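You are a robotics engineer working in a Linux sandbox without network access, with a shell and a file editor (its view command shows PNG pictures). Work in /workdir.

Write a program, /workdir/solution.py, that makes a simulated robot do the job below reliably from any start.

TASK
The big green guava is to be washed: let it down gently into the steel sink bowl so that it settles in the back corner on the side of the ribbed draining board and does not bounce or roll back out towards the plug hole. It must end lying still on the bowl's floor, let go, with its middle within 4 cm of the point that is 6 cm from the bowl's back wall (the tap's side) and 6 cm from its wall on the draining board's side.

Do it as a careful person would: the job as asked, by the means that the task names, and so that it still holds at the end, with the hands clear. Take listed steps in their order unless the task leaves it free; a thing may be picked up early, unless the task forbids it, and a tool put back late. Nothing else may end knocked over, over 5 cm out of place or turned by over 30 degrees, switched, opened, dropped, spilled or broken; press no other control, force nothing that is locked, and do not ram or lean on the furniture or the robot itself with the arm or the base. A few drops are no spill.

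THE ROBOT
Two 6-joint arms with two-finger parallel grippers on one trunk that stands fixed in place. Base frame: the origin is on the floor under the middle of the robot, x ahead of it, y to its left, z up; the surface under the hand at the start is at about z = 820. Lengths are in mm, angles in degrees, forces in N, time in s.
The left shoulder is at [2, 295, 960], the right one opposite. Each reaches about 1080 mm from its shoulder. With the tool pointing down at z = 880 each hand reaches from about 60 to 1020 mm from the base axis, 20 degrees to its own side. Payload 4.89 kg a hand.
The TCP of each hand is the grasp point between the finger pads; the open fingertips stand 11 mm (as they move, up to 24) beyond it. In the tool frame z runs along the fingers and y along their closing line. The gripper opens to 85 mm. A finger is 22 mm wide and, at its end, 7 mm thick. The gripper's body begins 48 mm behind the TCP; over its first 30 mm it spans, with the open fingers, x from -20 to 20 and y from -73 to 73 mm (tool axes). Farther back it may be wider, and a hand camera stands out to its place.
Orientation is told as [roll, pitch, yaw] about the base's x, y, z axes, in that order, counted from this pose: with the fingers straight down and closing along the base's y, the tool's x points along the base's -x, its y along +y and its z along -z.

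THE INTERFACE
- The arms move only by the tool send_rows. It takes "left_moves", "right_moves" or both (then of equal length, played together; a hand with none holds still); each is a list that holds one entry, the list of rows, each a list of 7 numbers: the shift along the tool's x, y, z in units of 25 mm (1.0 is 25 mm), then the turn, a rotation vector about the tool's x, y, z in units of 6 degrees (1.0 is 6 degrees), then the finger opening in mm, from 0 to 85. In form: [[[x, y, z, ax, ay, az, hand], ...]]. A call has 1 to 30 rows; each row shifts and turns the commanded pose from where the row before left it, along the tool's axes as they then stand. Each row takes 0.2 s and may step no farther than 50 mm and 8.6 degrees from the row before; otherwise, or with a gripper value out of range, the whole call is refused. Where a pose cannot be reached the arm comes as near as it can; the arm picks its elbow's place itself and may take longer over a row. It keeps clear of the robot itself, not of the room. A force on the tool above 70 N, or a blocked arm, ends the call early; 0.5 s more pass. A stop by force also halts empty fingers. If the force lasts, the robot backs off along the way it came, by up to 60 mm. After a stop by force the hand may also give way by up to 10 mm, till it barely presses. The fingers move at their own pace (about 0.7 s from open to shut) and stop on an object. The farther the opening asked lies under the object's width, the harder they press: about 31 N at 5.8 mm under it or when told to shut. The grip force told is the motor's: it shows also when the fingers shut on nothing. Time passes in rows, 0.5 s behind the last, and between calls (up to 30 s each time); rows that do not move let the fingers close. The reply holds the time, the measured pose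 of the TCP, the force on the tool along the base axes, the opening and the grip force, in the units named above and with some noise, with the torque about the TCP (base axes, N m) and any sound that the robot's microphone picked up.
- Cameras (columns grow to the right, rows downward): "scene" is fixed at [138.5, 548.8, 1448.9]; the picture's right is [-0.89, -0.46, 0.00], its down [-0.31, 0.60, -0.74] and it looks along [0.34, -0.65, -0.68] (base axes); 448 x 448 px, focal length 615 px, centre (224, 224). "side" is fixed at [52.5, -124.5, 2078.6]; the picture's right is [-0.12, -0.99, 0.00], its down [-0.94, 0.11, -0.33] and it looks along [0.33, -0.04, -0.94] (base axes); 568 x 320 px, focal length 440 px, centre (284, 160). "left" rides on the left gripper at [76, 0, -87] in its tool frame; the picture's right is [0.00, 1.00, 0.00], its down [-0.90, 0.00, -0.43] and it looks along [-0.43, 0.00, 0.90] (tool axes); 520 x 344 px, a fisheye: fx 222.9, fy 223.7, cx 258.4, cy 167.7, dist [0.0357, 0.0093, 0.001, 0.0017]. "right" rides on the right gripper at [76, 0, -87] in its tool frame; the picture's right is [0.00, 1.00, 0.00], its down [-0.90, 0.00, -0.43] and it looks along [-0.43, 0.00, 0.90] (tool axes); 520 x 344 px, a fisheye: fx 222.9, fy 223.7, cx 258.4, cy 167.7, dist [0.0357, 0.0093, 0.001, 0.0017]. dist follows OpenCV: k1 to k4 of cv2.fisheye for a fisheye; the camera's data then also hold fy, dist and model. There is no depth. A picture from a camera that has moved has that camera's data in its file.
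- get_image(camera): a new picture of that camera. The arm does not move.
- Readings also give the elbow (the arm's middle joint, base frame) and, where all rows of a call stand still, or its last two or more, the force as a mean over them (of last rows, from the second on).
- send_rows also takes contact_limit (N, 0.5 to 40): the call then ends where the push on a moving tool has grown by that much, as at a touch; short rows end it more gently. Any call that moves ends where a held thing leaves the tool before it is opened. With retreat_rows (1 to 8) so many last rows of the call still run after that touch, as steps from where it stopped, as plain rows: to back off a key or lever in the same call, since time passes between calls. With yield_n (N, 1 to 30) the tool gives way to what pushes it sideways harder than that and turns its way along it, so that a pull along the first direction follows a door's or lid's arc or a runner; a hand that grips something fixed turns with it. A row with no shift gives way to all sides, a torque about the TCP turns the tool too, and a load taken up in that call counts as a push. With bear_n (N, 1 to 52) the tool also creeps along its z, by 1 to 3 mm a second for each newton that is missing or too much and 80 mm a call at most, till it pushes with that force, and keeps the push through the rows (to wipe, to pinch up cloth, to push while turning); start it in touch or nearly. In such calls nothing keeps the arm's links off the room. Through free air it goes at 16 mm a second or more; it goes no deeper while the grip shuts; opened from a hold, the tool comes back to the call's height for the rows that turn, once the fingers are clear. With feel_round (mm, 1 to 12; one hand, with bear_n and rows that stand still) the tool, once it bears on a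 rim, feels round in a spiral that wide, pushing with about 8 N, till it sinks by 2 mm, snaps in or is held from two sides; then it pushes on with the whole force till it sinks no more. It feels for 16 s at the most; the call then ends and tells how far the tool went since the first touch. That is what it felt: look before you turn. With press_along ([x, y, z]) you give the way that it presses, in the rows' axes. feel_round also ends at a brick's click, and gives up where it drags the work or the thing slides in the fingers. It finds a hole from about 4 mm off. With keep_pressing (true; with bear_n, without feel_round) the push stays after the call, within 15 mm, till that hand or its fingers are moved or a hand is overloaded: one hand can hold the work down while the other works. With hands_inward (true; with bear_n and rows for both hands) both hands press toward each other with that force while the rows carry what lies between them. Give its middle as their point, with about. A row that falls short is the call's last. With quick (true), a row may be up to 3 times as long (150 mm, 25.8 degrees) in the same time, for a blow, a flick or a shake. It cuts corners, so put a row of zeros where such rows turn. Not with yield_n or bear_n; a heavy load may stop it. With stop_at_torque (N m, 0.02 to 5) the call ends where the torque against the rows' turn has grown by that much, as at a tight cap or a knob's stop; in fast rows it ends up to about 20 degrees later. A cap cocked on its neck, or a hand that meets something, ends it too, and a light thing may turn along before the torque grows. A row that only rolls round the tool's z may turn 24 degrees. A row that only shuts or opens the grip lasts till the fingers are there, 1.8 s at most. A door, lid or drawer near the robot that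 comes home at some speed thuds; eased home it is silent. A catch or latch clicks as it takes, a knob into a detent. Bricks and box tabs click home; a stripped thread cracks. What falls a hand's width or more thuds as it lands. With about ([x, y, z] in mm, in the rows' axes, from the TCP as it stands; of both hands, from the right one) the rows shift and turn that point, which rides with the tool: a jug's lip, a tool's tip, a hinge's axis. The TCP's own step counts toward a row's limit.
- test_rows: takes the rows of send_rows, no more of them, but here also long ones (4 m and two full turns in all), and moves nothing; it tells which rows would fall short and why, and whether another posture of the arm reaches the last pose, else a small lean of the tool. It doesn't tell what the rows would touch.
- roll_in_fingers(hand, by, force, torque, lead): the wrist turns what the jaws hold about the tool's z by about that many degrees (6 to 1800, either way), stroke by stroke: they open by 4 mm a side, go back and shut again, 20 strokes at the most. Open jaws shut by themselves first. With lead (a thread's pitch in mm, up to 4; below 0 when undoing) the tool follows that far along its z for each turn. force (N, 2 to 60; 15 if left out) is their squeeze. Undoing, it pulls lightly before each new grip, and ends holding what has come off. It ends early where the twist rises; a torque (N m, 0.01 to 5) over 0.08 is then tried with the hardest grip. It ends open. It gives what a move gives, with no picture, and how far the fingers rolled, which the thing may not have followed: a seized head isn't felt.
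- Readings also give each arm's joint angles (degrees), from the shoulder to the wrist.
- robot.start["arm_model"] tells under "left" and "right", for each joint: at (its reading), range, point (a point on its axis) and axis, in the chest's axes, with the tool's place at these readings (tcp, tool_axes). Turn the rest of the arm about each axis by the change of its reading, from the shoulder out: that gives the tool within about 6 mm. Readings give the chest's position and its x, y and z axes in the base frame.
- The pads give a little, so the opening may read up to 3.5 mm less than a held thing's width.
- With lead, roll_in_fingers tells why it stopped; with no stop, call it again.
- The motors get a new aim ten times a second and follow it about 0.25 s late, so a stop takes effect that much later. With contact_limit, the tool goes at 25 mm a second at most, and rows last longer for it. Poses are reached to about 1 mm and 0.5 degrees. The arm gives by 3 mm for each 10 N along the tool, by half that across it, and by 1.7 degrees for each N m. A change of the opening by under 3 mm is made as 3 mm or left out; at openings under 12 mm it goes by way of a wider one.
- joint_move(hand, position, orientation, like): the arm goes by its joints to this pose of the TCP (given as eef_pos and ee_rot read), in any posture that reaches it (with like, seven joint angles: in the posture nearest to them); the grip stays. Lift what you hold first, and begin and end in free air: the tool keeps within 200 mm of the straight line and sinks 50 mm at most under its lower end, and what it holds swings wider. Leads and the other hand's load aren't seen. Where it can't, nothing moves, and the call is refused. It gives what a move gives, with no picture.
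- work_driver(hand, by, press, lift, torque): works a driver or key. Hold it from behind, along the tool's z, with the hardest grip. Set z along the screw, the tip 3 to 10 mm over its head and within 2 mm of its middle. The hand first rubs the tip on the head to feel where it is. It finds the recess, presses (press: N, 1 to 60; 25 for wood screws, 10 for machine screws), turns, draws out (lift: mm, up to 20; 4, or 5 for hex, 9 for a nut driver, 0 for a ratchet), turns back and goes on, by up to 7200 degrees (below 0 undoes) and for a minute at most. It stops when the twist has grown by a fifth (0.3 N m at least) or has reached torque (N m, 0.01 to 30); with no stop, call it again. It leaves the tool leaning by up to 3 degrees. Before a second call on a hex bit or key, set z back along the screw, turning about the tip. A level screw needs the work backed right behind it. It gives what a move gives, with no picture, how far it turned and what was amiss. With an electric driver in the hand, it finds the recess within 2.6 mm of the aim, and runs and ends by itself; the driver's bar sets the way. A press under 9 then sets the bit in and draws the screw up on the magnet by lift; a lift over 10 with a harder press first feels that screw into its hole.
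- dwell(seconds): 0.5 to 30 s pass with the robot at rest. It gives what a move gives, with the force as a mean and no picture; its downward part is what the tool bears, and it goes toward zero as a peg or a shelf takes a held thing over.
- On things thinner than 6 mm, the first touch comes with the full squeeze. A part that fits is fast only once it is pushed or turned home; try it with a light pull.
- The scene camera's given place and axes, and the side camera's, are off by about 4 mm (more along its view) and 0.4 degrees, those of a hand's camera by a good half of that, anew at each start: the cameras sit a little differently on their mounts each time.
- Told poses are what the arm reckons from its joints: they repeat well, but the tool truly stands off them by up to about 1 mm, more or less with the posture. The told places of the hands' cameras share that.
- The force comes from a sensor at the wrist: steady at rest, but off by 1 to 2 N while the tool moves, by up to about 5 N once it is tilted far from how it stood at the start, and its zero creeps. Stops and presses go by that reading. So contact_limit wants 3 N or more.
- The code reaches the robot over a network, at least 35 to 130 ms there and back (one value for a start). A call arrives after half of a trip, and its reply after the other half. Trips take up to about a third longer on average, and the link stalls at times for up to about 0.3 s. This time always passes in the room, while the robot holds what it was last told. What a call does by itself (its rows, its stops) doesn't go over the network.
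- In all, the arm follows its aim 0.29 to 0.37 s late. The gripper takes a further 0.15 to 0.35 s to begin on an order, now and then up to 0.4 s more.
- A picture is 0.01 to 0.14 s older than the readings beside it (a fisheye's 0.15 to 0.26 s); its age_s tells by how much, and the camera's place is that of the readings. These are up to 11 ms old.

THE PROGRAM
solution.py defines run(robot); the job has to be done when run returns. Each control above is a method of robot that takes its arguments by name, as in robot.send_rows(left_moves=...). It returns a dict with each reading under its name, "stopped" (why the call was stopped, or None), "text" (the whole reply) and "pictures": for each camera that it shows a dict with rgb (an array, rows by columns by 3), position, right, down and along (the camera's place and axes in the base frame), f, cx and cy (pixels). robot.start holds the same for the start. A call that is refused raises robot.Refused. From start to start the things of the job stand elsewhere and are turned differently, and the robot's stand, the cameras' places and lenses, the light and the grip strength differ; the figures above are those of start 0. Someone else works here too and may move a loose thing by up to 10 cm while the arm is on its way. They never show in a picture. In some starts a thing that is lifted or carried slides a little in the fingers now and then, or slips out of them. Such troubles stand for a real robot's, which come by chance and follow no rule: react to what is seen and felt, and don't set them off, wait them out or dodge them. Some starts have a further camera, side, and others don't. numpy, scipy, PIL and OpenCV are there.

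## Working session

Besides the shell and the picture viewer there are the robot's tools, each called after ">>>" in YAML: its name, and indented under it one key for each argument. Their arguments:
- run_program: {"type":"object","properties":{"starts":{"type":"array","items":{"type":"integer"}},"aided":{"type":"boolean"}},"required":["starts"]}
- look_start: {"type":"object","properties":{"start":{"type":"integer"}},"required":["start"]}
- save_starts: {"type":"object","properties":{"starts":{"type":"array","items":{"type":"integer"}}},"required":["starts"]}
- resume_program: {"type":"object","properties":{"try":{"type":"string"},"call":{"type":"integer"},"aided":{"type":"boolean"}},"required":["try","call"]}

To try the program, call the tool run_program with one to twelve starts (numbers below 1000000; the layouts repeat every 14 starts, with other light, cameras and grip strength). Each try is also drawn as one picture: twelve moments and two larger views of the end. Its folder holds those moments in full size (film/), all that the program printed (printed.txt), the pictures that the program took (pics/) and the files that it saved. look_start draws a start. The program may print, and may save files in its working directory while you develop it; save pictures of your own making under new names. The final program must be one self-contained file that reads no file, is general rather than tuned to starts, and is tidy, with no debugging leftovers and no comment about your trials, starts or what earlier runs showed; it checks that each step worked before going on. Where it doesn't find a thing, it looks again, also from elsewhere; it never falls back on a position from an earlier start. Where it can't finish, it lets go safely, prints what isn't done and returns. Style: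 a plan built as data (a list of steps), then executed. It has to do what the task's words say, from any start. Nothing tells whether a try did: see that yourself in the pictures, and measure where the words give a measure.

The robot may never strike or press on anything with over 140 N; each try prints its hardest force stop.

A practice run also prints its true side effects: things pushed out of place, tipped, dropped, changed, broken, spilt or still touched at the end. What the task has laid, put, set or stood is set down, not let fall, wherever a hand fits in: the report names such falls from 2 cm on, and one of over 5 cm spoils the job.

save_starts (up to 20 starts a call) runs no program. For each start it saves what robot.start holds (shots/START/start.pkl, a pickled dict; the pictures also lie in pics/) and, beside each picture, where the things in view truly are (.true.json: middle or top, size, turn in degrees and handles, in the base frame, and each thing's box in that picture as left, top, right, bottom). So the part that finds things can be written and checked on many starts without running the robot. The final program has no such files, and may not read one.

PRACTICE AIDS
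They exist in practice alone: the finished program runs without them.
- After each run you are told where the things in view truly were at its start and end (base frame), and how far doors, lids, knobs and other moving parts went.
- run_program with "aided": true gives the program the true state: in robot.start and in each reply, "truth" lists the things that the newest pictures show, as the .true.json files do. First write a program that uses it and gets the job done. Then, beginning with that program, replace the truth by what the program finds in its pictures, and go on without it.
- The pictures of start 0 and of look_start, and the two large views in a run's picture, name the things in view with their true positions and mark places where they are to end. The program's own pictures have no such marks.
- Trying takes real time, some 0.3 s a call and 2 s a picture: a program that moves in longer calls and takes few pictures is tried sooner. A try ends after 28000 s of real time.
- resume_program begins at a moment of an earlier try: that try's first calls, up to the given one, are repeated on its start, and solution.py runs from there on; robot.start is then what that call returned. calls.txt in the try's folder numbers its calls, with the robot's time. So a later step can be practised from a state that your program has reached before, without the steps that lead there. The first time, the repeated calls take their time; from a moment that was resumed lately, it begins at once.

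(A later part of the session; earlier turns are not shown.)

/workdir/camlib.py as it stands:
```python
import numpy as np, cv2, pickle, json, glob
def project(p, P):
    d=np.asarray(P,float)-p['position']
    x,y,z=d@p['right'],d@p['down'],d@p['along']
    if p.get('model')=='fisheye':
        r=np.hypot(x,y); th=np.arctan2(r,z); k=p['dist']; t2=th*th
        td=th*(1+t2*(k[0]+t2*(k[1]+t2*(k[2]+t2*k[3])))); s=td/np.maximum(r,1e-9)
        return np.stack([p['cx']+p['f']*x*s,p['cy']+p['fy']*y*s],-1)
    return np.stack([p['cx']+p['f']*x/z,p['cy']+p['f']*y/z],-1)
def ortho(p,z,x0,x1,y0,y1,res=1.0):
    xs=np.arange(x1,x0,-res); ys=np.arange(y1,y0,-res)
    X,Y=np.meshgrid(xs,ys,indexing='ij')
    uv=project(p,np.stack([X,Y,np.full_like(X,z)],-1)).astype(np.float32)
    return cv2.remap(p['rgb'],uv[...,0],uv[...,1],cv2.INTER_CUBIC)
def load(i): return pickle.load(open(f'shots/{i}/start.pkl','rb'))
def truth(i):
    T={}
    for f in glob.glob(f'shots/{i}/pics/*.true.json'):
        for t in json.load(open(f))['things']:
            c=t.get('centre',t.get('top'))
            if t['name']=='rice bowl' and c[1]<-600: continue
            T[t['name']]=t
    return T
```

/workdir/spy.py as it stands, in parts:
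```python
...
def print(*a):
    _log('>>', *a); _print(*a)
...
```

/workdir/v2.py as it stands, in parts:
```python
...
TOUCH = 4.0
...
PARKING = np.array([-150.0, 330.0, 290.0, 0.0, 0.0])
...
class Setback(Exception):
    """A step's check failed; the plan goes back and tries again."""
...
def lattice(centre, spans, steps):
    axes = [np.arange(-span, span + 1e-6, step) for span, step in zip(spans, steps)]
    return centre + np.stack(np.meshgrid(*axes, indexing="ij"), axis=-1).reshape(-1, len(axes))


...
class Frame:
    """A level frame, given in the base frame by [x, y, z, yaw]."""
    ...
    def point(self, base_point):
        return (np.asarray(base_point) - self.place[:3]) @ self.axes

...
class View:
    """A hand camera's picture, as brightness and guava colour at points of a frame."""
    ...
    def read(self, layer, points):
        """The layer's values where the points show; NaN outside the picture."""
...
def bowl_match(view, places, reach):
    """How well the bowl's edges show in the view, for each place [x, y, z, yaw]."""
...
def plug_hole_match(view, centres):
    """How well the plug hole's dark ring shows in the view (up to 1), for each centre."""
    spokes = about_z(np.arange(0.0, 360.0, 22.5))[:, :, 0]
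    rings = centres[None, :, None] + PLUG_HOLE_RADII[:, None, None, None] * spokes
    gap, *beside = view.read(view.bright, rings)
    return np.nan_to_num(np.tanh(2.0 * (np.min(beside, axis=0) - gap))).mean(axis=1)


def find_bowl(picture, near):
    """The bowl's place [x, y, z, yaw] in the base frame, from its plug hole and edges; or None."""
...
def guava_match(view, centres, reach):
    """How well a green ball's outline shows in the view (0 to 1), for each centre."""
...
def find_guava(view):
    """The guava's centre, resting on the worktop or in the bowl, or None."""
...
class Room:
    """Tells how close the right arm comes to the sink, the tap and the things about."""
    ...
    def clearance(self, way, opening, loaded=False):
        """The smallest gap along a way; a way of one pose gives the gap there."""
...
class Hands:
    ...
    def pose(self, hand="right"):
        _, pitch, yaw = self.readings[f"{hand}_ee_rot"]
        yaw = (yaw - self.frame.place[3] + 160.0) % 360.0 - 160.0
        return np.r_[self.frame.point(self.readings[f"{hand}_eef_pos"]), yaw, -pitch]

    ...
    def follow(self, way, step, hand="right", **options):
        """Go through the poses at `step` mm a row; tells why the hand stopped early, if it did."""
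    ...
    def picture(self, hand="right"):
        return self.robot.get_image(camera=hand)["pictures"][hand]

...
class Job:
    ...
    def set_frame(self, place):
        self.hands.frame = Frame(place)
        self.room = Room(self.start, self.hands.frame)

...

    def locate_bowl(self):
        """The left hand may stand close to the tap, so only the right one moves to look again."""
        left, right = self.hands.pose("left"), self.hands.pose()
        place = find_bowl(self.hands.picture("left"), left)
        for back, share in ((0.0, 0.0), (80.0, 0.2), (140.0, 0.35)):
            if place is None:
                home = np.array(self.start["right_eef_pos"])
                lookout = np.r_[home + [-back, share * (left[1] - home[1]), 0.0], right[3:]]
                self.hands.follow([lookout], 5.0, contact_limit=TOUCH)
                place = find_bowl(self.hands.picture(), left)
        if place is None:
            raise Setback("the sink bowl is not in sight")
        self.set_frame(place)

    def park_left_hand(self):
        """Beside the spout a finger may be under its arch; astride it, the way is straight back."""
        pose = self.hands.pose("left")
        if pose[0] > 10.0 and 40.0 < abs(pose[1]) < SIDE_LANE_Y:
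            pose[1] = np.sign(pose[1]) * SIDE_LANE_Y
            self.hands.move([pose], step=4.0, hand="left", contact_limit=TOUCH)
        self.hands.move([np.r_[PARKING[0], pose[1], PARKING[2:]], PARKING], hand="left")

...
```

```bash
cd /workdir; python3 - <<'EOF'
s = open('v2.py').read()
i=s.index("    def locate_bowl(self):"); j=s.index("    def park_left_hand(self):")
s=s[:i]+'''    def locate_bowl(self):
        """The left hand may stand close to the tap, so only the right one moves to look again."""
        left, right = self.hands.pose("left"), np.array(self.start["right_eef_pos"])
        place = find_bowl(self.hands.picture("left"), left)
        for back, aside in ((100.0, 290.0), (170.0, 260.0)):
            if place is None:
                lookout = np.array([right[0] - back, left[1] - aside, right[2], 0.0, 0.0])
                self.hands.follow([lookout], 5.0, contact_limit=TOUCH)
                place = find_bowl(self.hands.picture(), left)
        if place is None:
            raise Setback("the sink bowl is not in sight")
        self.set_frame(place)

'''+s[j:]
open('v2.py','w').write(s)
EOF
cat > t11.py <<'EOF'
import os, v2 as S
from camlib import *
np.set_printoptions(precision=0, suppress=True, linewidth=200)
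rows=[]
for i in sorted(int(x) for x in os.listdir('shots')):
    s=load(i); T=truth(i); c=np.r_[T['sink bowl inside']['top'][:2],822,0]; F=S.Frame(c)
    s2=dict(s,arm_model={'right':s['arm_model']['left']}); R=S.Room(s2,F); R.tap[:,3]-=S.ROOMY
    start=np.r_[F.point(s['left_eef_pos']),0,0]; pose=start.copy()
    if pose[0]>10 and 40<abs(pose[1])<S.SIDE_LANE_Y: pose[1]=np.sign(pose[1])*S.SIDE_LANE_Y
    rest=[pose,np.r_[S.PARKING[0],pose[1],S.PARKING[2:]],S.PARKING]
    rows.append((R.clearance([start],85),R.clearance([start,pose],85),R.clearance(rest,85),i,start[:3]))
for r in sorted(rows,key=lambda r:r[0])[:16]: print(np.array(r[:3]),r[3],r[4])
print('worse than start', [(r[3],round(r[0]),round(min(r[1:3]))) for r in rows if min(r[1:3])<min(r[0],30)-0.5])
EOF
python3 t11.py
cat > t12.py <<'EOF'
import glob, json, v2 as S, numpy as np, cv2
np.set_printoptions(precision=1, suppress=True, linewidth=200)
from camlib import *
for d in sorted(glob.glob('runs/012_start1*'))[:11]:
    f=sorted(glob.glob(d+'/pics/*_right.json'))[1]; p=json.load(open(f)); p=p.get('camera',p) if isinstance(p.get('camera'),dict) else p
    p['rgb']=cv2.imread(f[:-4]+'png')[...,::-1]
    pl=S.find_bowl(p,[530,70]); v=S.View(p,S.Frame())
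    old=[l for l in open(d+'/log.txt') if 'find_bowl' in l][1].strip()
    print(d,pl,S.bowl_match(v,pl[None],3.0).round(2).tolist(),S.plug_hole_match(v,S.lattice(pl[:3]+S.PLUG_HOLE,(9,9,0),(3,3,1))).max().round(2),old)
EOF
python3 t12.py
```

```text
[-5.  6. 33.] 111 [133.  51. 191.]
[ 5.  5. 14.] 1014 [  0. -35. 199.]
[ 7.  7. 11.] 1092 [ 43.  20. 285.]
[ 7.  7. 13.] 1015 [ 47.  -4. 286.]
[ 7.  7. 13.] 1089 [ 46.  -0. 286.]
[ 8.  8. 13.] 1019 [ 46.   2. 287.]
[ 8.  8. 14.] 1036 [ 45.   4. 286.]
[ 8.  7. 14.] 1079 [107. -64. 178.]
[ 8. 18. 33.] 1086 [ 96.  91. 248.]
[ 8.  8. 14.] 1022 [ 45.   6. 287.]
[ 9.  9. 15.] 1047 [ 45.  11. 286.]
[11. 22. 33.] 1060 [104.  68. 182.]
[12. 12. 23.] 1090 [ -2. -18. 232.]
[12. 12. 22.] 1055 [ -2.  36. 214.]
[15. 15. 25.] 1059 [ -9.  32. 213.]
[15. 15. 25.] 1069 [  1. -37. 229.]
worse than start [(1079, 8, 7)]
runs/012_start100 [504.5  16.  824.    0. ] [0.5099999904632568] 0.79 find_bowl [504.5  16.1 824.    0. ] 1.4s
runs/012_start101 [509.   22.  820.   -0.2] [0.550000011920929] 0.92 find_bowl [509.   22.3 820.   -0.2] 1.3s
runs/012_start102 [505.  122.  822.   -0.5] [0.550000011920929] 0.86 find_bowl [505.  121.9 822.   -0.5] 1.3s
runs/012_start103 [563.5  20.5 824.    0.2] [0.5299999713897705] 0.86 find_bowl [563.9  19.9 824.    0.2] 1.3s
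runs/012_start104 [555.  24. 822.   0.] [0.5699999928474426] 0.9 find_bowl [555.   23.9 822.    0. ] 1.4s
runs/012_start105 [508.5  71.5 822.    0. ] [0.5299999713897705] 0.9 find_bowl [508.4  71.6 822.    0. ] 1.2s
runs/012_start106 [560.  121.5 824.   -0.5] [0.5600000023841858] 0.88 find_bowl [559.9 121.6 824.   -0.5] 1.3s
runs/012_start107 [558.5  71.5 820.    0. ] [0.550000011920929] 0.92 find_bowl [558.5  71.7 820.    0. ] 1.2s
runs/012_start108 [561.  119.  818.    0.5] [0.5400000214576721] 0.85 find_bowl [561.2 119.  818.    0.5] 1.3s
runs/012_start109 [509.   69.  820.    0.2] [0.5299999713897705] 0.86 find_bowl [509.1  69.2 820.    0.2] 1.3s
runs/012_start110 [556.5  70.5 820.   -0.2] [0.5799999833106995] 0.86 find_bowl [556.3  70.2 820.   -0.2] 1.4s
```

```bash
cd /workdir; cat v2.py spy.py > solution.py; awk 'length>100{print FILENAME": "FNR": "length}' v2.py
```

```text
(no output)
```

>>> run_program:
  starts: [111,1079,1060,1086,1015,1092,1014]

```text
start 111: the program ran to its end; ended at 69 s after 33 calls; force stops 0; side effects: none; picture: runs/019_start111/film.png
truly, at the start (base frame, mm): guava middle [509.0, -310.0, 853.0], turned 3.0 degrees; sink bowl inside top [510.0, 21.0, 650.0], turned -90.0 degrees; tap spout middle [667.0, 21.0, 1092.0], turned to 0.0 degrees (shut 0.0, open 60.0); rice bowl middle [470.0, -420.0, 845.0], turned 90.0 degrees; tap lever middle [745.0, -39.0, 892.0], turned to 0.0 degrees (shut 0.0, open 40.0); tomato middle [346.0, -409.0, 843.0], turned 90.0 degrees; plug middle [739.0, 195.0, 836.0], turned -90.0 degrees; plate middle [665.0, -450.0, 830.0], turned 90.0 degrees; dish soap dispenser head middle [587.0, -770.0, 983.0], slid to -0.0 (shut 0.0, open 18.0); rice bowl middle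 [470.0, -770.0, 847.0], turned 90.0 degrees; dish soap dispenser middle [600.0, -770.0, 885.0], turned -90.0 degrees; dish rack middle [622.0, 428.0, 883.0], turned -180.0 degrees; chilli drawer middle [771.0, 437.0, 1099.0], slid to 0.0 (shut 0.0, open 91.0); nutmeg drawer middle [771.0, 437.0, 1167.0], slid to 0.0 (shut 0.0, open 91.0)
truly, at the end (base frame, mm): guava middle [631.0, -127.0, 685.0], turned 18.0 degrees; sink bowl inside top [510.0, 21.0, 650.0], turned -90.0 degrees; tap spout middle [667.0, 21.0, 1092.0], turned to 0.0 degrees (shut 0.0, open 60.0); sponge middle [320.0, 350.0, 836.0]; tap lever middle [745.0, -39.0, 892.0], turned to 0.0 degrees (shut 0.0, open 40.0); dish rack middle [622.0, 428.0, 883.0], turned -180.0 degrees; rice bowl middle [470.0, -420.0, 845.0], turned 90.0 degrees; tomato middle [346.0, -409.0, 843.0], turned 90.0 degrees; chilli drawer middle [771.0, 437.0, 1099.0], slid to 0.0 (shut 0.0, open 91.0); nutmeg drawer middle [771.0, 437.0, 1167.0], slid to 0.0 (shut 0.0, open 91.0); plate middle [665.0, -450.0, 830.0], turned 90.0 degrees; cardamom drawer middle [771.0, 546.0, 1099.0], slid to 0.0 (shut 0.0, open 91.0)
truly, parts that move: tap spout turns from 0 (shut) to 60 (open) degrees: 0 at the start, 0 to 0 on the way, 0 at the end; tap lever turns from 0 (shut) to 40 (open) degrees: 0 at the start, 0 to 0 on the way, 0 at the end; dish soap dispenser head slides from 0 (shut) to 18 (open) mm: -0 at the start, -0 to -0 on the way, -0 at the end; chilli drawer slides from 0 (shut) to 91 (open) mm: 0 at the start, 0 to 0 on the way, 0 at the end; nutmeg drawer slides from 0 (shut) to 91 (open) mm: 0 at the start, 0 to 0 on the way, 0 at the end; liquorice drawer slides from 0 (shut) to 91 (open) mm: 0 at the start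, 0 to 0 on the way, 0 at the end; cardamom drawer slides from 0 (shut) to 91 (open) mm: 0 at the start, 0 to 0 on the way, 0 at the end
The guava lies still in the corner, 6 mm from its goal.

start 1079: the program ran to its end; ended at 72 s after 33 calls; force stops 0; side effects: none; picture: runs/019_start1079/film.png
truly, at the start (base frame, mm): guava middle [417.0, -248.0, 853.0], turned 1.0 degrees; sink bowl inside top [510.0, 71.0, 650.0], turned -90.0 degrees; tap spout middle [667.0, 71.0, 1092.0], turned to 0.0 degrees (shut 0.0, open 60.0); tap lever middle [745.0, 11.0, 892.0], turned to 0.0 degrees (shut 0.0, open 40.0); dish soap dispenser head middle [587.0, -720.0, 983.0], slid to -0.0 (shut 0.0, open 18.0); plate middle [665.0, -400.0, 830.0], turned 90.0 degrees; rice bowl middle [470.0, -370.0, 845.0], turned 90.0 degrees; plug middle [739.0, 245.0, 836.0], turned -90.0 degrees; dish soap dispenser middle [600.0, -720.0, 885.0], turned -90.0 degrees; tomato middle [346.0, -359.0, 843.0], turned 90.0 degrees; rice bowl middle [470.0, -720.0, 847.0], turned 90.0 degrees; soup bowl middle [770.0, -730.0, 851.0], turned 90.0 degrees; emergency lamp plug middle [833.0, -790.0, 1020.0], turned -90.0 degrees; emergency lamp cord middle [819.0, -828.0, 1148.0]
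truly, at the end (base frame, mm): guava middle [628.0, -79.0, 685.0], turned 4.0 degrees; sink bowl inside top [510.0, 71.0, 650.0], turned -90.0 degrees; tap spout middle [667.0, 71.0, 1092.0], turned to 0.0 degrees (shut 0.0, open 60.0); sponge middle [320.0, 400.0, 836.0]; tap lever middle [745.0, 11.0, 892.0], turned to 0.0 degrees (shut 0.0, open 40.0); dish rack middle [622.0, 478.0, 883.0], turned -180.0 degrees; rice bowl middle [470.0, -370.0, 845.0], turned 90.0 degrees; tomato middle [346.0, -359.0, 843.0], turned 90.0 degrees; plate middle [665.0, -400.0, 830.0], turned 90.0 degrees
truly, parts that move: tap spout turns from 0 (shut) to 60 (open) degrees: 0 at the start, 0 to 0 on the way, 0 at the end; tap lever turns from 0 (shut) to 40 (open) degrees: 0 at the start, 0 to 0 on the way, 0 at the end; dish soap dispenser head slides from 0 (shut) to 18 (open) mm: -0 at the start, -0 to -0 on the way, -0 at the end
The guava lies still in the corner, 7 mm from its goal.

start 1060: the program ran to its end; ended at 65 s after 32 calls; force stops 0; side effects: none; picture: runs/019_start1060/film.png
truly, at the start (base frame, mm): guava middle [589.0, -150.0, 853.0], turned 1.0 degrees; sink bowl inside top [560.0, 120.0, 650.0], turned -90.0 degrees; tap spout middle [717.0, 120.0, 1092.0], turned to 0.0 degrees (shut 0.0, open 60.0); tap lever middle [795.0, 61.0, 892.0], turned to 0.0 degrees (shut 0.0, open 40.0); rice bowl middle [520.0, -320.0, 845.0], turned 90.0 degrees; plug middle [789.0, 295.0, 836.0], turned -90.0 degrees; tomato middle [395.0, -309.0, 843.0], turned 90.0 degrees; plate middle [715.0, -350.0, 830.0], turned 90.0 degrees; dish rack middle [672.0, 528.0, 883.0], turned -180.0 degrees; sponge middle [370.0, 450.0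, 836.0]; dish soap dispenser head middle [637.0, -670.0, 983.0], slid to -0.0 (shut 0.0, open 18.0)
truly, at the end (base frame, mm): guava middle [680.0, -31.0, 685.0], turned 6.0 degrees; sink bowl inside top [560.0, 120.0, 650.0], turned -90.0 degrees; tap spout middle [717.0, 120.0, 1092.0], turned to 0.0 degrees (shut 0.0, open 60.0); sponge middle [370.0, 450.0, 836.0]; tap lever middle [795.0, 61.0, 892.0], turned to 0.0 degrees (shut 0.0, open 40.0); dish rack middle [672.0, 528.0, 883.0], turned -180.0 degrees; rice bowl middle [520.0, -320.0, 845.0], turned 90.0 degrees; tomato middle [395.0, -309.0, 843.0], turned 90.0 degrees
truly, parts that move: tap spout turns from 0 (shut) to 60 (open) degrees: 0 at the start, 0 to 0 on the way, 0 at the end; tap lever turns from 0 (shut) to 40 (open) degrees: 0 at the start, 0 to 0 on the way, 0 at the end; dish soap dispenser head slides from 0 (shut) to 18 (open) mm: -0 at the start, -0 to -0 on the way, -0 at the end
The guava lies still in the corner, 5 mm from its goal.

start 1086: the program ran to its end; ended at 63 s after 33 calls; force stops 0; side effects: none; picture: runs/019_start1086/film.png
truly, at the start (base frame, mm): guava middle [410.0, -161.0, 853.0], turned -86.0 degrees; sink bowl inside top [560.0, 121.0, 650.0], turned -90.0 degrees; tap spout middle [717.0, 121.0, 1092.0], turned to 0.0 degrees (shut 0.0, open 60.0); rice bowl middle [520.0, -320.0, 845.0], turned 90.0 degrees; plate middle [715.0, -350.0, 830.0], turned 90.0 degrees; tomato middle [395.0, -309.0, 843.0], turned 90.0 degrees; tap lever middle [795.0, 61.0, 892.0], turned to 0.0 degrees (shut 0.0, open 40.0); plug middle [789.0, 295.0, 836.0], turned -90.0 degrees; dish soap dispenser head middle [637.0, -670.0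, 983.0], slid to -0.0 (shut 0.0, open 18.0); dish soap dispenser middle [650.0, -670.0, 885.0], turned -90.0 degrees; chilli drawer middle [821.0, 537.0, 1099.0], slid to 0.0 (shut 0.0, open 91.0); dish rack middle [672.0, 528.0, 883.0], turned -180.0 degrees; rice bowl middle [520.0, -670.0, 847.0], turned 90.0 degrees; soup bowl middle [820.0, -680.0, 851.0], turned 90.0 degrees; sponge middle [370.0, 450.0, 836.0]
truly, at the end (base frame, mm): guava middle [677.0, -31.0, 685.0], turned -86.0 degrees; sink bowl inside top [560.0, 121.0, 650.0], turned -90.0 degrees; tap spout middle [717.0, 121.0, 1092.0], turned to 0.0 degrees (shut 0.0, open 60.0); sponge middle [370.0, 450.0, 836.0]; tap lever middle [795.0, 61.0, 892.0], turned to 0.0 degrees (shut 0.0, open 40.0); dish rack middle [672.0, 528.0, 883.0], turned -180.0 degrees; rice bowl middle [520.0, -320.0, 845.0], turned 90.0 degrees; tomato middle [395.0, -309.0, 843.0], turned 90.0 degrees; chilli drawer middle [821.0, 537.0, 1099.0], slid to 0.0 (shut 0.0, open 91.0)
truly, parts that move: tap spout turns from 0 (shut) to 60 (open) degrees: 0 at the start, 0 to 0 on the way, 0 at the end; tap lever turns from 0 (shut) to 40 (open) degrees: 0 at the start, 0 to 0 on the way, 0 at the end; dish soap dispenser head slides from 0 (shut) to 18 (open) mm: -0 at the start, -0 to -0 on the way, -0 at the end; chilli drawer slides from 0 (shut) to 91 (open) mm: 0 at the start, 0 to 0 on the way, 0 at the end
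The guava lies still in the corner, 7 mm from its goal.

start 1015: the program ran to its end; ended at 60 s after 31 calls; force stops 0; side effects: none; picture: runs/019_start1015/film.png
truly, at the start (base frame, mm): guava middle [499.0, -259.0, 853.0], turned -88.0 degrees; sink bowl inside top [510.0, 70.0, 650.0], turned -90.0 degrees; tap spout middle [667.0, 70.0, 1092.0], turned to 0.0 degrees (shut 0.0, open 60.0); rice bowl middle [470.0, -370.0, 845.0], turned 90.0 degrees; plate middle [665.0, -400.0, 830.0], turned 90.0 degrees; tap lever middle [745.0, 11.0, 892.0], turned to 0.0 degrees (shut 0.0, open 40.0); tomato middle [345.0, -359.0, 843.0], turned 90.0 degrees; dish soap dispenser head middle [587.0, -720.0, 983.0], slid to -0.0 (shut 0.0, open 18.0); plug middle [739.0, 245.0, 836.0], turned -90.0 degrees; dish soap dispenser middle [600.0, -720.0, 885.0], turned -90.0 degrees; rice bowl middle [470.0, -720.0, 847.0], turned 90.0 degrees
truly, at the end (base frame, mm): guava middle [628.0, -79.0, 685.0], turned -88.0 degrees; sink bowl inside top [510.0, 70.0, 650.0], turned -90.0 degrees; tap spout middle [667.0, 70.0, 1092.0], turned to 0.0 degrees (shut 0.0, open 60.0); sponge middle [320.0, 400.0, 836.0]; tap lever middle [745.0, 11.0, 892.0], turned to 0.0 degrees (shut 0.0, open 40.0); dish rack middle [622.0, 478.0, 883.0], turned -180.0 degrees; rice bowl middle [470.0, -370.0, 845.0], turned 90.0 degrees; tomato middle [345.0, -359.0, 843.0], turned 90.0 degrees; chilli drawer middle [771.0, 486.0, 1099.0], slid to 0.0 (shut 0.0, open 91.0)
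truly, parts that move: tap spout turns from 0 (shut) to 60 (open) degrees: 0 at the start, 0 to 0 on the way, 0 at the end; tap lever turns from 0 (shut) to 40 (open) degrees: 0 at the start, 0 to 0 on the way, 0 at the end; dish soap dispenser head slides from 0 (shut) to 18 (open) mm: -0 at the start, -0 to -0 on the way, -0 at the end; chilli drawer slides from 0 (shut) to 91 (open) mm: 0 at the start, 0 to 0 on the way, 0 at the end
The guava lies still in the corner, 7 mm from its goal.

start 1092: the program ran to its end; ended at 64 s after 32 calls; force stops 0; side effects: none; picture: runs/019_start1092/film.png
truly, at the start (base frame, mm): guava middle [430.0, -247.0, 853.0], turned 179.0 degrees; sink bowl inside top [510.0, 71.0, 650.0], turned -90.0 degrees; tap spout middle [667.0, 71.0, 1092.0], turned to 0.0 degrees (shut 0.0, open 60.0); rice bowl middle [470.0, -370.0, 845.0], turned 90.0 degrees; tomato middle [346.0, -359.0, 843.0], turned 90.0 degrees; tap lever middle [745.0, 11.0, 892.0], turned to 0.0 degrees (shut 0.0, open 40.0); dish soap dispenser head middle [587.0, -720.0, 983.0], slid to -0.0 (shut 0.0, open 18.0); plate middle [665.0, -400.0, 830.0], turned 90.0 degrees; rice bowl middle [470.0, -720.0, 847.0], turned 90.0 degrees; dish soap dispenser middle [600.0, -720.0, 885.0], turned -90.0 degrees; plug middle [739.0, 245.0, 836.0], turned -90.0 degrees
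truly, at the end (base frame, mm): guava middle [627.0, -81.0, 685.0], turned -178.0 degrees; sink bowl inside top [510.0, 71.0, 650.0], turned -90.0 degrees; tap spout middle [667.0, 71.0, 1092.0], turned to 0.0 degrees (shut 0.0, open 60.0); sponge middle [320.0, 400.0, 836.0]; tap lever middle [745.0, 11.0, 892.0], turned to 0.0 degrees (shut 0.0, open 40.0); rice bowl middle [470.0, -370.0, 845.0], turned 90.0 degrees; dish rack middle [622.0, 478.0, 883.0], turned -180.0 degrees; tomato middle [346.0, -359.0, 843.0], turned 90.0 degrees; chilli drawer middle [771.0, 487.0, 1099.0], slid to 0.0 (shut 0.0, open 91.0)
truly, parts that move: tap spout turns from 0 (shut) to 60 (open) degrees: 0 at the start, 0 to 0 on the way, 0 at the end; tap lever turns from 0 (shut) to 40 (open) degrees: 0 at the start, 0 to 0 on the way, 0 at the end; dish soap dispenser head slides from 0 (shut) to 18 (open) mm: -0 at the start, -0 to -0 on the way, -0 at the end; chilli drawer slides from 0 (shut) to 91 (open) mm: 0 at the start, 0 to 0 on the way, 0 at the end
The guava lies still in the corner, 9 mm from its goal.

start 1014: the program ran to its end; ended at 63 s after 32 calls; force stops 0; side effects: none; picture: runs/019_start1014/film.png
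truly, at the start (base frame, mm): guava middle [506.0, -292.0, 853.0], turned 86.0 degrees; sink bowl inside top [560.0, 21.0, 650.0], turned -90.0 degrees; tap spout middle [717.0, 21.0, 1092.0], turned to 0.0 degrees (shut 0.0, open 60.0); rice bowl middle [520.0, -420.0, 845.0], turned 90.0 degrees; tap lever middle [795.0, -39.0, 892.0], turned to 0.0 degrees (shut 0.0, open 40.0); tomato middle [396.0, -409.0, 843.0], turned 90.0 degrees; plate middle [715.0, -450.0, 830.0], turned 90.0 degrees; dish soap dispenser head middle [637.0, -770.0, 983.0], slid to -0.0 (shut 0.0, open 18.0); plug middle [789.0, 195.0, 836.0], turned -90.0 degrees; rice bowl middle [520.0, -770.0, 847.0], turned 90.0 degrees; dish soap dispenser middle [650.0, -770.0, 885.0], turned -90.0 degrees
truly, at the end (base frame, mm): guava middle [674.0, -127.0, 685.0], turned 89.0 degrees; sink bowl inside top [560.0, 21.0, 650.0], turned -90.0 degrees; tap spout middle [717.0, 21.0, 1092.0], turned to 0.0 degrees (shut 0.0, open 60.0); sponge middle [370.0, 350.0, 836.0]; tap lever middle [795.0, -39.0, 892.0], turned to 0.0 degrees (shut 0.0, open 40.0); rice bowl middle [520.0, -420.0, 845.0], turned 90.0 degrees; dish rack middle [672.0, 428.0, 883.0], turned -180.0 degrees; tomato middle [396.0, -409.0, 843.0], turned 90.0 degrees
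truly, parts that move: tap spout turns from 0 (shut) to 60 (open) degrees: 0 at the start, 0 to 0 on the way, 0 at the end; tap lever turns from 0 (shut) to 40 (open) degrees: 0 at the start, 0 to 0 on the way, 0 at the end; dish soap dispenser head slides from 0 (shut) to 18 (open) mm: -0 at the start, -0 to -0 on the way, -0 at the end
The guava lies still in the corner, 13 mm from its goal.
```

>>> save_starts:
  starts: [20000,20001,20002,20003,20004,20005,20006,20007,20008,20009,20010,20011,20012,20013,20014,20015,20016,20017,20018,20019]

```text
shots/20000: start.pkl, pics/000_scene.true.json, pics/000_right.true.json, pics/000_left.true.json, pics/000_side.true.json
shots/20001: start.pkl, pics/000_scene.true.json, pics/000_right.true.json, pics/000_left.true.json, pics/000_side.true.json
shots/20002: start.pkl, pics/000_scene.true.json, pics/000_right.true.json, pics/000_left.true.json, pics/000_side.true.json
shots/20003: start.pkl, pics/000_scene.true.json, pics/000_right.true.json, pics/000_left.true.json, pics/000_side.true.json
shots/20004: start.pkl, pics/000_scene.true.json, pics/000_right.true.json, pics/000_left.true.json, pics/000_side.true.json
shots/20005: start.pkl, pics/000_scene.true.json, pics/000_right.true.json, pics/000_left.true.json, pics/000_side.true.json
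shots/20006: start.pkl, pics/000_scene.true.json, pics/000_right.true.json, pics/000_left.true.json, pics/000_side.true.json
shots/20007: start.pkl, pics/000_scene.true.json, pics/000_right.true.json, pics/000_left.true.json, pics/000_side.true.json
shots/20008: start.pkl, pics/000_scene.true.json, pics/000_right.true.json, pics/000_left.true.json, pics/000_side.true.json
shots/20009: start.pkl, pics/000_scene.true.json, pics/000_right.true.json, pics/000_left.true.json, pics/000_side.true.json
shots/20010: start.pkl, pics/000_scene.true.json, pics/000_right.true.json, pics/000_left.true.json, pics/000_side.true.json
shots/20011: start.pkl, pics/000_scene.true.json, pics/000_right.true.json, pics/000_left.true.json, pics/000_side.true.json
shots/20012: start.pkl, pics/000_scene.true.json, pics/000_right.true.json, pics/000_left.true.json, pics/000_side.true.json
shots/20013: start.pkl, pics/000_scene.true.json, pics/000_right.true.json, pics/000_left.true.json, pics/000_side.true.json
shots/20014: start.pkl, pics/000_scene.true.json, pics/000_right.true.json, pics/000_left.true.json, pics/000_side.true.json
shots/20015: start.pkl, pics/000_scene.true.json, pics/000_right.true.json, pics/000_left.true.json, pics/000_side.true.json
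shots/20016: start.pkl, pics/000_scene.true.json, pics/000_right.true.json, pics/000_left.true.json, pics/000_side.true.json
shots/20017: start.pkl, pics/000_scene.true.json, pics/000_right.true.json, pics/000_left.true.json, pics/000_side.true.json
shots/20018: start.pkl, pics/000_scene.true.json, pics/000_right.true.json, pics/000_left.true.json, pics/000_side.true.json
shots/20019: start.pkl, pics/000_scene.true.json, pics/000_right.true.json, pics/000_left.true.json, pics/000_side.true.json
```

>>> save_starts:
  starts: [70020,70021,70022,70023,70024,70025,70026,70027,70028,70029,70030,70031,70032,70033,70034,70035,70036,70037,70038,70039]

```text
shots/70020: start.pkl, pics/000_scene.true.json, pics/000_right.true.json, pics/000_left.true.json, pics/000_side.true.json
shots/70021: start.pkl, pics/000_scene.true.json, pics/000_right.true.json, pics/000_left.true.json, pics/000_side.true.json
shots/70022: start.pkl, pics/000_scene.true.json, pics/000_right.true.json, pics/000_left.true.json, pics/000_side.true.json
shots/70023: start.pkl, pics/000_scene.true.json, pics/000_right.true.json, pics/000_left.true.json, pics/000_side.true.json
shots/70024: start.pkl, pics/000_scene.true.json, pics/000_right.true.json, pics/000_left.true.json, pics/000_side.true.json
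shots/70025: start.pkl, pics/000_scene.true.json, pics/000_right.true.json, pics/000_left.true.json, pics/000_side.true.json
shots/70026: start.pkl, pics/000_scene.true.json, pics/000_right.true.json, pics/000_left.true.json, pics/000_side.true.json
shots/70027: start.pkl, pics/000_scene.true.json, pics/000_right.true.json, pics/000_left.true.json, pics/000_side.true.json
shots/70028: start.pkl, pics/000_scene.true.json, pics/000_right.true.json, pics/000_left.true.json, pics/000_side.true.json
shots/70029: start.pkl, pics/000_scene.true.json, pics/000_right.true.json, pics/000_left.true.json, pics/000_side.true.json
shots/70030: start.pkl, pics/000_scene.true.json, pics/000_right.true.json, pics/000_left.true.json, pics/000_side.true.json
shots/70031: start.pkl, pics/000_scene.true.json, pics/000_right.true.json, pics/000_left.true.json, pics/000_side.true.json
shots/70032: start.pkl, pics/000_scene.true.json, pics/000_right.true.json, pics/000_left.true.json, pics/000_side.true.json
shots/70033: start.pkl, pics/000_scene.true.json, pics/000_right.true.json, pics/000_left.true.json, pics/000_side.true.json
shots/70034: start.pkl, pics/000_scene.true.json, pics/000_right.true.json, pics/000_left.true.json, pics/000_side.true.json
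shots/70035: start.pkl, pics/000_scene.true.json, pics/000_right.true.json, pics/000_left.true.json, pics/000_side.true.json
shots/70036: start.pkl, pics/000_scene.true.json, pics/000_right.true.json, pics/000_left.true.json, pics/000_side.true.json
shots/70037: start.pkl, pics/000_scene.true.json, pics/000_right.true.json, pics/000_left.true.json, pics/000_side.true.json
shots/70038: start.pkl, pics/000_scene.true.json, pics/000_right.true.json, pics/000_left.true.json, pics/000_side.true.json
shots/70039: start.pkl, pics/000_scene.true.json, pics/000_right.true.json, pics/000_left.true.json, pics/000_side.true.json
```

>>> save_starts:
  starts: [300040,300041,300042,300043,300044,300045,300046,300047,300048,300049,300050,300051,300052,300053,300054,300055,300056,300057,300058,300059]

```text
shots/300040: start.pkl, pics/000_scene.true.json, pics/000_right.true.json, pics/000_left.true.json, pics/000_side.true.json
shots/300041: start.pkl, pics/000_scene.true.json, pics/000_right.true.json, pics/000_left.true.json, pics/000_side.true.json
shots/300042: start.pkl, pics/000_scene.true.json, pics/000_right.true.json, pics/000_left.true.json, pics/000_side.true.json
shots/300043: start.pkl, pics/000_scene.true.json, pics/000_right.true.json, pics/000_left.true.json, pics/000_side.true.json
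shots/300044: start.pkl, pics/000_scene.true.json, pics/000_right.true.json, pics/000_left.true.json, pics/000_side.true.json
shots/300045: start.pkl, pics/000_scene.true.json, pics/000_right.true.json, pics/000_left.true.json, pics/000_side.true.json
shots/300046: start.pkl, pics/000_scene.true.json, pics/000_right.true.json, pics/000_left.true.json, pics/000_side.true.json
shots/300047: start.pkl, pics/000_scene.true.json, pics/000_right.true.json, pics/000_left.true.json, pics/000_side.true.json
shots/300048: start.pkl, pics/000_scene.true.json, pics/000_right.true.json, pics/000_left.true.json, pics/000_side.true.json
shots/300049: start.pkl, pics/000_scene.true.json, pics/000_right.true.json, pics/000_left.true.json, pics/000_side.true.json
shots/300050: start.pkl, pics/000_scene.true.json, pics/000_right.true.json, pics/000_left.true.json, pics/000_side.true.json
shots/300051: start.pkl, pics/000_scene.true.json, pics/000_right.true.json, pics/000_left.true.json, pics/000_side.true.json
shots/300052: start.pkl, pics/000_scene.true.json, pics/000_right.true.json, pics/000_left.true.json, pics/000_side.true.json
shots/300053: start.pkl, pics/000_scene.true.json, pics/000_right.true.json, pics/000_left.true.json, pics/000_side.true.json
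shots/300054: start.pkl, pics/000_scene.true.json, pics/000_right.true.json, pics/000_left.true.json, pics/000_side.true.json
shots/300055: start.pkl, pics/000_scene.true.json, pics/000_right.true.json, pics/000_left.true.json, pics/000_side.true.json
shots/300056: start.pkl, pics/000_scene.true.json, pics/000_right.true.json, pics/000_left.true.json, pics/000_side.true.json
shots/300057: start.pkl, pics/000_scene.true.json, pics/000_right.true.json, pics/000_left.true.json, pics/000_side.true.json
shots/300058: start.pkl, pics/000_scene.true.json, pics/000_right.true.json, pics/000_left.true.json, pics/000_side.true.json
shots/300059: start.pkl, pics/000_scene.true.json, pics/000_right.true.json, pics/000_left.true.json, pics/000_side.true.json
```

>>> save_starts:
  starts: [600060,600061,600062,600063,600064,600065,600066,600067,600068,600069,600070,600071,600072,600073,600074,600075,600076,600077,600078,600079]

```text
shots/600060: start.pkl, pics/000_scene.true.json, pics/000_right.true.json, pics/000_left.true.json, pics/000_side.true.json
shots/600061: start.pkl, pics/000_scene.true.json, pics/000_right.true.json, pics/000_left.true.json, pics/000_side.true.json
shots/600062: start.pkl, pics/000_scene.true.json, pics/000_right.true.json, pics/000_left.true.json, pics/000_side.true.json
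shots/600063: start.pkl, pics/000_scene.true.json, pics/000_right.true.json, pics/000_left.true.json, pics/000_side.true.json
shots/600064: start.pkl, pics/000_scene.true.json, pics/000_right.true.json, pics/000_left.true.json, pics/000_side.true.json
shots/600065: start.pkl, pics/000_scene.true.json, pics/000_right.true.json, pics/000_left.true.json, pics/000_side.true.json
shots/600066: start.pkl, pics/000_scene.true.json, pics/000_right.true.json, pics/000_left.true.json, pics/000_side.true.json
shots/600067: start.pkl, pics/000_scene.true.json, pics/000_right.true.json, pics/000_left.true.json, pics/000_side.true.json
shots/600068: start.pkl, pics/000_scene.true.json, pics/000_right.true.json, pics/000_left.true.json, pics/000_side.true.json
shots/600069: start.pkl, pics/000_scene.true.json, pics/000_right.true.json, pics/000_left.true.json, pics/000_side.true.json
shots/600070: start.pkl, pics/000_scene.true.json, pics/000_right.true.json, pics/000_left.true.json, pics/000_side.true.json
shots/600071: start.pkl, pics/000_scene.true.json, pics/000_right.true.json, pics/000_left.true.json, pics/000_side.true.json
shots/600072: start.pkl, pics/000_scene.true.json, pics/000_right.true.json, pics/000_left.true.json, pics/000_side.true.json
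shots/600073: start.pkl, pics/000_scene.true.json, pics/000_right.true.json, pics/000_left.true.json, pics/000_side.true.json
shots/600074: start.pkl, pics/000_scene.true.json, pics/000_right.true.json, pics/000_left.true.json, pics/000_side.true.json
shots/600075: start.pkl, pics/000_scene.true.json, pics/000_right.true.json, pics/000_left.true.json, pics/000_side.true.json
shots/600076: start.pkl, pics/000_scene.true.json, pics/000_right.true.json, pics/000_left.true.json, pics/000_side.true.json
shots/600077: start.pkl, pics/000_scene.true.json, pics/000_right.true.json, pics/000_left.true.json, pics/000_side.true.json
shots/600078: start.pkl, pics/000_scene.true.json, pics/000_right.true.json, pics/000_left.true.json, pics/000_side.true.json
shots/600079: start.pkl, pics/000_scene.true.json, pics/000_right.true.json, pics/000_left.true.json, pics/000_side.true.json
```

>>> save_starts:
  starts: [900080,900081,900082,900083,900084,900085,900086,900087,900088,900089,900090,900091,900092,900093,900094,900095,900096,900097,900098,900099]

```text
shots/900080: start.pkl, pics/000_scene.true.json, pics/000_right.true.json, pics/000_left.true.json, pics/000_side.true.json
shots/900081: start.pkl, pics/000_scene.true.json, pics/000_right.true.json, pics/000_left.true.json, pics/000_side.true.json
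shots/900082: start.pkl, pics/000_scene.true.json, pics/000_right.true.json, pics/000_left.true.json, pics/000_side.true.json
shots/900083: start.pkl, pics/000_scene.true.json, pics/000_right.true.json, pics/000_left.true.json, pics/000_side.true.json
shots/900084: start.pkl, pics/000_scene.true.json, pics/000_right.true.json, pics/000_left.true.json, pics/000_side.true.json
shots/900085: start.pkl, pics/000_scene.true.json, pics/000_right.true.json, pics/000_left.true.json, pics/000_side.true.json
shots/900086: start.pkl, pics/000_scene.true.json, pics/000_right.true.json, pics/000_left.true.json, pics/000_side.true.json
shots/900087: start.pkl, pics/000_scene.true.json, pics/000_right.true.json, pics/000_left.true.json, pics/000_side.true.json
shots/900088: start.pkl, pics/000_scene.true.json, pics/000_right.true.json, pics/000_left.true.json, pics/000_side.true.json
shots/900089: start.pkl, pics/000_scene.true.json, pics/000_right.true.json, pics/000_left.true.json, pics/000_side.true.json
shots/900090: start.pkl, pics/000_scene.true.json, pics/000_right.true.json, pics/000_left.true.json, pics/000_side.true.json
shots/900091: start.pkl, pics/000_scene.true.json, pics/000_right.true.json, pics/000_left.true.json, pics/000_side.true.json
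shots/900092: start.pkl, pics/000_scene.true.json, pics/000_right.true.json, pics/000_left.true.json, pics/000_side.true.json
shots/900093: start.pkl, pics/000_scene.true.json, pics/000_right.true.json, pics/000_left.true.json, pics/000_side.true.json
shots/900094: start.pkl, pics/000_scene.true.json, pics/000_right.true.json, pics/000_left.true.json, pics/000_side.true.json
shots/900095: start.pkl, pics/000_scene.true.json, pics/000_right.true.json, pics/000_left.true.json, pics/000_side.true.json
shots/900096: start.pkl, pics/000_scene.true.json, pics/000_right.true.json, pics/000_left.true.json, pics/000_side.true.json
shots/900097: start.pkl, pics/000_scene.true.json, pics/000_right.true.json, pics/000_left.true.json, pics/000_side.true.json
shots/900098: start.pkl, pics/000_scene.true.json, pics/000_right.true.json, pics/000_left.true.json, pics/000_side.true.json
shots/900099: start.pkl, pics/000_scene.true.json, pics/000_right.true.json, pics/000_left.true.json, pics/000_side.true.json
```

>>> save_starts:
  starts: [40,41,42,43,44,45,46,47,48,49,50,51,52,53,54,55,56,57,58,59]

```text
shots/40: start.pkl, pics/000_scene.true.json, pics/000_right.true.json, pics/000_left.true.json, pics/000_side.true.json
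shots/41: start.pkl, pics/000_scene.true.json, pics/000_right.true.json, pics/000_left.true.json, pics/000_side.true.json
shots/42: start.pkl, pics/000_scene.true.json, pics/000_right.true.json, pics/000_left.true.json, pics/000_side.true.json
shots/43: start.pkl, pics/000_scene.true.json, pics/000_right.true.json, pics/000_left.true.json, pics/000_side.true.json
shots/44: start.pkl, pics/000_scene.true.json, pics/000_right.true.json, pics/000_left.true.json, pics/000_side.true.json
shots/45: start.pkl, pics/000_scene.true.json, pics/000_right.true.json, pics/000_left.true.json, pics/000_side.true.json
shots/46: start.pkl, pics/000_scene.true.json, pics/000_right.true.json, pics/000_left.true.json, pics/000_side.true.json
shots/47: start.pkl, pics/000_scene.true.json, pics/000_right.true.json, pics/000_left.true.json, pics/000_side.true.json
shots/48: start.pkl, pics/000_scene.true.json, pics/000_right.true.json, pics/000_left.true.json, pics/000_side.true.json
shots/49: start.pkl, pics/000_scene.true.json, pics/000_right.true.json, pics/000_left.true.json, pics/000_side.true.json
shots/50: start.pkl, pics/000_scene.true.json, pics/000_right.true.json, pics/000_left.true.json, pics/000_side.true.json
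shots/51: start.pkl, pics/000_scene.true.json, pics/000_right.true.json, pics/000_left.true.json, pics/000_side.true.json
shots/52: start.pkl, pics/000_scene.true.json, pics/000_right.true.json, pics/000_left.true.json, pics/000_side.true.json
shots/53: start.pkl, pics/000_scene.true.json, pics/000_right.true.json, pics/000_left.true.json, pics/000_side.true.json
shots/54: start.pkl, pics/000_scene.true.json, pics/000_right.true.json, pics/000_left.true.json, pics/000_side.true.json
shots/55: start.pkl, pics/000_scene.true.json, pics/000_right.true.json, pics/000_left.true.json, pics/000_side.true.json
shots/56: start.pkl, pics/000_scene.true.json, pics/000_right.true.json, pics/000_left.true.json, pics/000_side.true.json
shots/57: start.pkl, pics/000_scene.true.json, pics/000_right.true.json, pics/000_left.true.json, pics/000_side.true.json
shots/58: start.pkl, pics/000_scene.true.json, pics/000_right.true.json, pics/000_left.true.json, pics/000_side.true.json
shots/59: start.pkl, pics/000_scene.true.json, pics/000_right.true.json, pics/000_left.true.json, pics/000_side.true.json
```

>>> save_starts:
  starts: [60,61,62,63,64,65,66,67,68,69,70,71,72,73,74,75,76,77,78,79]

```text
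shots/60: start.pkl, pics/000_scene.true.json, pics/000_right.true.json, pics/000_left.true.json, pics/000_side.true.json
shots/61: start.pkl, pics/000_scene.true.json, pics/000_right.true.json, pics/000_left.true.json, pics/000_side.true.json
shots/62: start.pkl, pics/000_scene.true.json, pics/000_right.true.json, pics/000_left.true.json, pics/000_side.true.json
shots/63: start.pkl, pics/000_scene.true.json, pics/000_right.true.json, pics/000_left.true.json, pics/000_side.true.json
shots/64: start.pkl, pics/000_scene.true.json, pics/000_right.true.json, pics/000_left.true.json, pics/000_side.true.json
shots/65: start.pkl, pics/000_scene.true.json, pics/000_right.true.json, pics/000_left.true.json, pics/000_side.true.json
shots/66: start.pkl, pics/000_scene.true.json, pics/000_right.true.json, pics/000_left.true.json, pics/000_side.true.json
shots/67: start.pkl, pics/000_scene.true.json, pics/000_right.true.json, pics/000_left.true.json, pics/000_side.true.json
shots/68: start.pkl, pics/000_scene.true.json, pics/000_right.true.json, pics/000_left.true.json, pics/000_side.true.json
shots/69: start.pkl, pics/000_scene.true.json, pics/000_right.true.json, pics/000_left.true.json, pics/000_side.true.json
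shots/70: start.pkl, pics/000_scene.true.json, pics/000_right.true.json, pics/000_left.true.json, pics/000_side.true.json
shots/71: start.pkl, pics/000_scene.true.json, pics/000_right.true.json, pics/000_left.true.json, pics/000_side.true.json
shots/72: start.pkl, pics/000_scene.true.json, pics/000_right.true.json, pics/000_left.true.json, pics/000_side.true.json
shots/73: start.pkl, pics/000_scene.true.json, pics/000_right.true.json, pics/000_left.true.json, pics/000_side.true.json
shots/74: start.pkl, pics/000_scene.true.json, pics/000_right.true.json, pics/000_left.true.json, pics/000_side.true.json
shots/75: start.pkl, pics/000_scene.true.json, pics/000_right.true.json, pics/000_left.true.json, pics/000_side.true.json
shots/76: start.pkl, pics/000_scene.true.json, pics/000_right.true.json, pics/000_left.true.json, pics/000_side.true.json
shots/77: start.pkl, pics/000_scene.true.json, pics/000_right.true.json, pics/000_left.true.json, pics/000_side.true.json
shots/78: start.pkl, pics/000_scene.true.json, pics/000_right.true.json, pics/000_left.true.json, pics/000_side.true.json
shots/79: start.pkl, pics/000_scene.true.json, pics/000_right.true.json, pics/000_left.true.json, pics/000_side.true.json
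```

```bash
cd /workdir; cat > t13.py <<'EOF'
import os, v2 as S
from camlib import *
from multiprocessing import Pool
np.set_printoptions(precision=0, suppress=True, linewidth=200)
def one(i):
    cv2.setNumThreads(1)
    s=load(i); T=truth(i); c=np.r_[T['sink bowl inside']['top'][:2],822,0]; F=S.Frame(c)
    p=S.find_bowl(s['pictures']['left'], s['left_eef_pos'])
    v=S.View(s['pictures']['left'],S.Frame())
    plug=S.plug_hole_match(v,S.lattice(c[:3]+S.PLUG_HOLE,(9,9,0),(3,3,1))).max()
    q=np.nan if p is None else S.bowl_match(v,p[None],3.0)[0]
    g=F.point(T['guava']['centre']); vr=S.View(s['pictures']['right'],F); e=S.find_guava(vr)
    m=np.nan if e is None else S.guava_match(vr,e[None],4.0)[0]
    return np.r_[i,F.point(s['left_eef_pos']),F.point(s['right_eef_pos']),np.full(4,np.nan) if p is None else p-c,plug,q,np.full(3,np.nan) if e is None else e-g,m,g]
if __name__=='__main__':
    ids=sorted(int(x) for x in os.listdir('shots'))
    r=np.array(Pool(2).map(one,ids)); np.save('t13.npy',r)
    print(len(r),'L',r[:,1:4].min(0),r[:,1:4].max(0),'R',r[:,4:7].min(0),r[:,4:7].max(0))
    print('near tap',[x[:4].astype(int).tolist() for x in r[np.argsort(-r[:,1])] if x[1]>5])
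    print('bowl none',r[np.isnan(r[:,7]),0],'max err',np.nanmax(np.abs(r[:,7:11]),0))
    print('plug',[(int(x[0]),round(x[11],2)) for x in r[np.argsort(r[:,11])[:6]]]); print('edges',[(int(x[0]),round(x[12],2)) for x in r[np.argsort(r[:,12])[:6]]])
    print('guava none',[(int(x[0]),(x[17:19]-x[4:6]).round().tolist()) for x in r[np.isnan(r[:,13])]])
    e=np.linalg.norm(r[:,13:16],axis=1); print('guava err',[(int(r[k,0]),r[k,13:16].round().tolist(),(r[k,17:19]-r[k,4:6]).round().tolist()) for k in np.argsort(-np.nan_to_num(e))[:6]])
    print('match',[(int(x[0]),round(x[16],2)) for x in r[np.argsort(r[:,16])[:10]]])
EOF
time OMP_NUM_THREADS=1 OPENBLAS_NUM_THREADS=1 python3 t13.py | sed 's/np.float64//g'; python3 t11.py | tail -1
```

```text
275 L [-101.  -88.  178.] [133. 104. 287.] R [-138. -638.  177.] [ 154. -375.  285.]
near tap [[111, 132, 51, 190], [300050, 131, 60, 197], [600070, 131, 61, 192], [1079, 106, -64, 178], [1060, 104, 67, 182], [20003, 102, -65, 178], [1086, 95, 91, 247], [78, 94, 64, 187], [52, 85, 103, 193], [900082, 84, 92, 207], [70035, 47, -3, 286], [1015, 46, -4, 286], [1089, 46, 0, 286], [1019, 45, 1, 286], [70028, 45, 5, 286], [1022, 45, 6, 286], [1036, 45, 4, 286], [70029, 45, 7, 286], [1047, 44, 11, 286], [57, 44, 7, 286], [1092, 43, 20, 284], [50, 18, 61, 235], [64, 13, 60, 232]]
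bowl none [] max err [8. 6. 8. 1.]
plug [(1047, (0.43)), (78, (0.53)), (1092, (0.54)), (1019, (0.55)), (111, (0.58)), (1084, (0.59))]
edges [(111, (0.3)), (900082, (0.32)), (300050, (0.34)), (1079, (0.34)), (600070, (0.35)), (1047, (0.37))]
guava none [(4, [-278.0, 205.0]), (22, [-237.0, 210.0]), (25, [-236.0, 267.0]), (32, [-290.0, 244.0]), (46, [-178.0, 136.0]), (59, [-218.0, 219.0]), (1012, [-244.0, 326.0]), (1026, [-227.0, 172.0]), (1030, [-246.0, 194.0]), (1054, [-243.0, 253.0]), (1068, [-213.0, 162.0]), (1072, [-250.0, 225.0]), (1086, [-198.0, 173.0]), (20010, [-184.0, 170.0]), (70032, [-189.0, 171.0]), (300042, [-207.0, 165.0]), (300045, [-253.0, 193.0]), (300056, [-183.0, 183.0]), (600062, [-243.0, 188.0]), (600072, [-200.0, 170.0]), (600076, [-225.0, 191.0])]
guava err [(1023, [-55.0, 193.0, -166.0], [-183.0, 247.0]), (900096, [-6.0, 7.0, 0.0], [-210.0, 316.0]), (900091, [6.0, -7.0, 0.0], [-108.0, 128.0]), (1, [-7.0, 5.0, 0.0], [-153.0, 259.0]), (1013, [-2.0, 8.0, 0.0], [26.0, 224.0]), (16, [-4.0, 7.0, 0.0], [-88.0, 288.0])]
match [(1005, (0.32)), (1089, (0.33)), (300046, (0.34)), (1019, (0.35)), (0, (0.36)), (12, (0.37)), (900096, (0.39)), (1034, (0.4)), (1023, (0.41)), (26, (0.41))]
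worse than start [(1079, 8, 7), (20003, 10, 8)]
real	1m15.770s
user	2m5.877s
sys	0m19.198s
```

```bash
cd /workdir; python3 - <<'EOF'
import v2 as S
from camlib import *
r=np.load('t13.npy'); tiles=[]
off=r[:,17:19]-r[:,4:6]
near=(off[:,0]>-110)&(off[:,1]<230)
print(near.sum(), np.nanpercentile(r[near,16],[0,1,5,50]).round(2))
pick=[k for k in np.argsort(r[:,16])[:6]]+[k for k in np.argsort(r[:,16]) if near[k]][:6]
for k in pick:
    i=int(r[k,0]); s=load(i); T=truth(i); p=s['pictures']['right']; uv=project(p,T['guava']['centre']).astype(int)
    v=S.View(p,S.Frame())
    pad=lambda a: cv2.copyMakeBorder(a,60,60,60,60,cv2.BORDER_CONSTANT)[uv[1]:uv[1]+120,uv[0]:uv[0]+120]
    im=np.vstack([pad(p['rgb']),pad(np.dstack([(v.green*255).astype(np.uint8)]*3))]); im=cv2.resize(im,None,fx=1.6,fy=1.6)
    cv2.putText(im,f'{i} {r[k,16]:.2f} {off[k].astype(int)}',(2,12),0,0.4,(255,255,0)); tiles.append(im)
cv2.imwrite('a.png',np.vstack([np.hstack(tiles[:6]),np.hstack(tiles[6:])])[...,::-1])
EOF
```

```text
150 [0.34 0.38 0.58 0.76]Traceback (most recent call last):
  File "<stdin>", line 12, in <module>
cv2.error: OpenCV(4.12.0) /io/opencv/modules/imgproc/src/resize.cpp:4208: error: (-215:Assertion failed) !ssize.empty() in function 'resize'
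```

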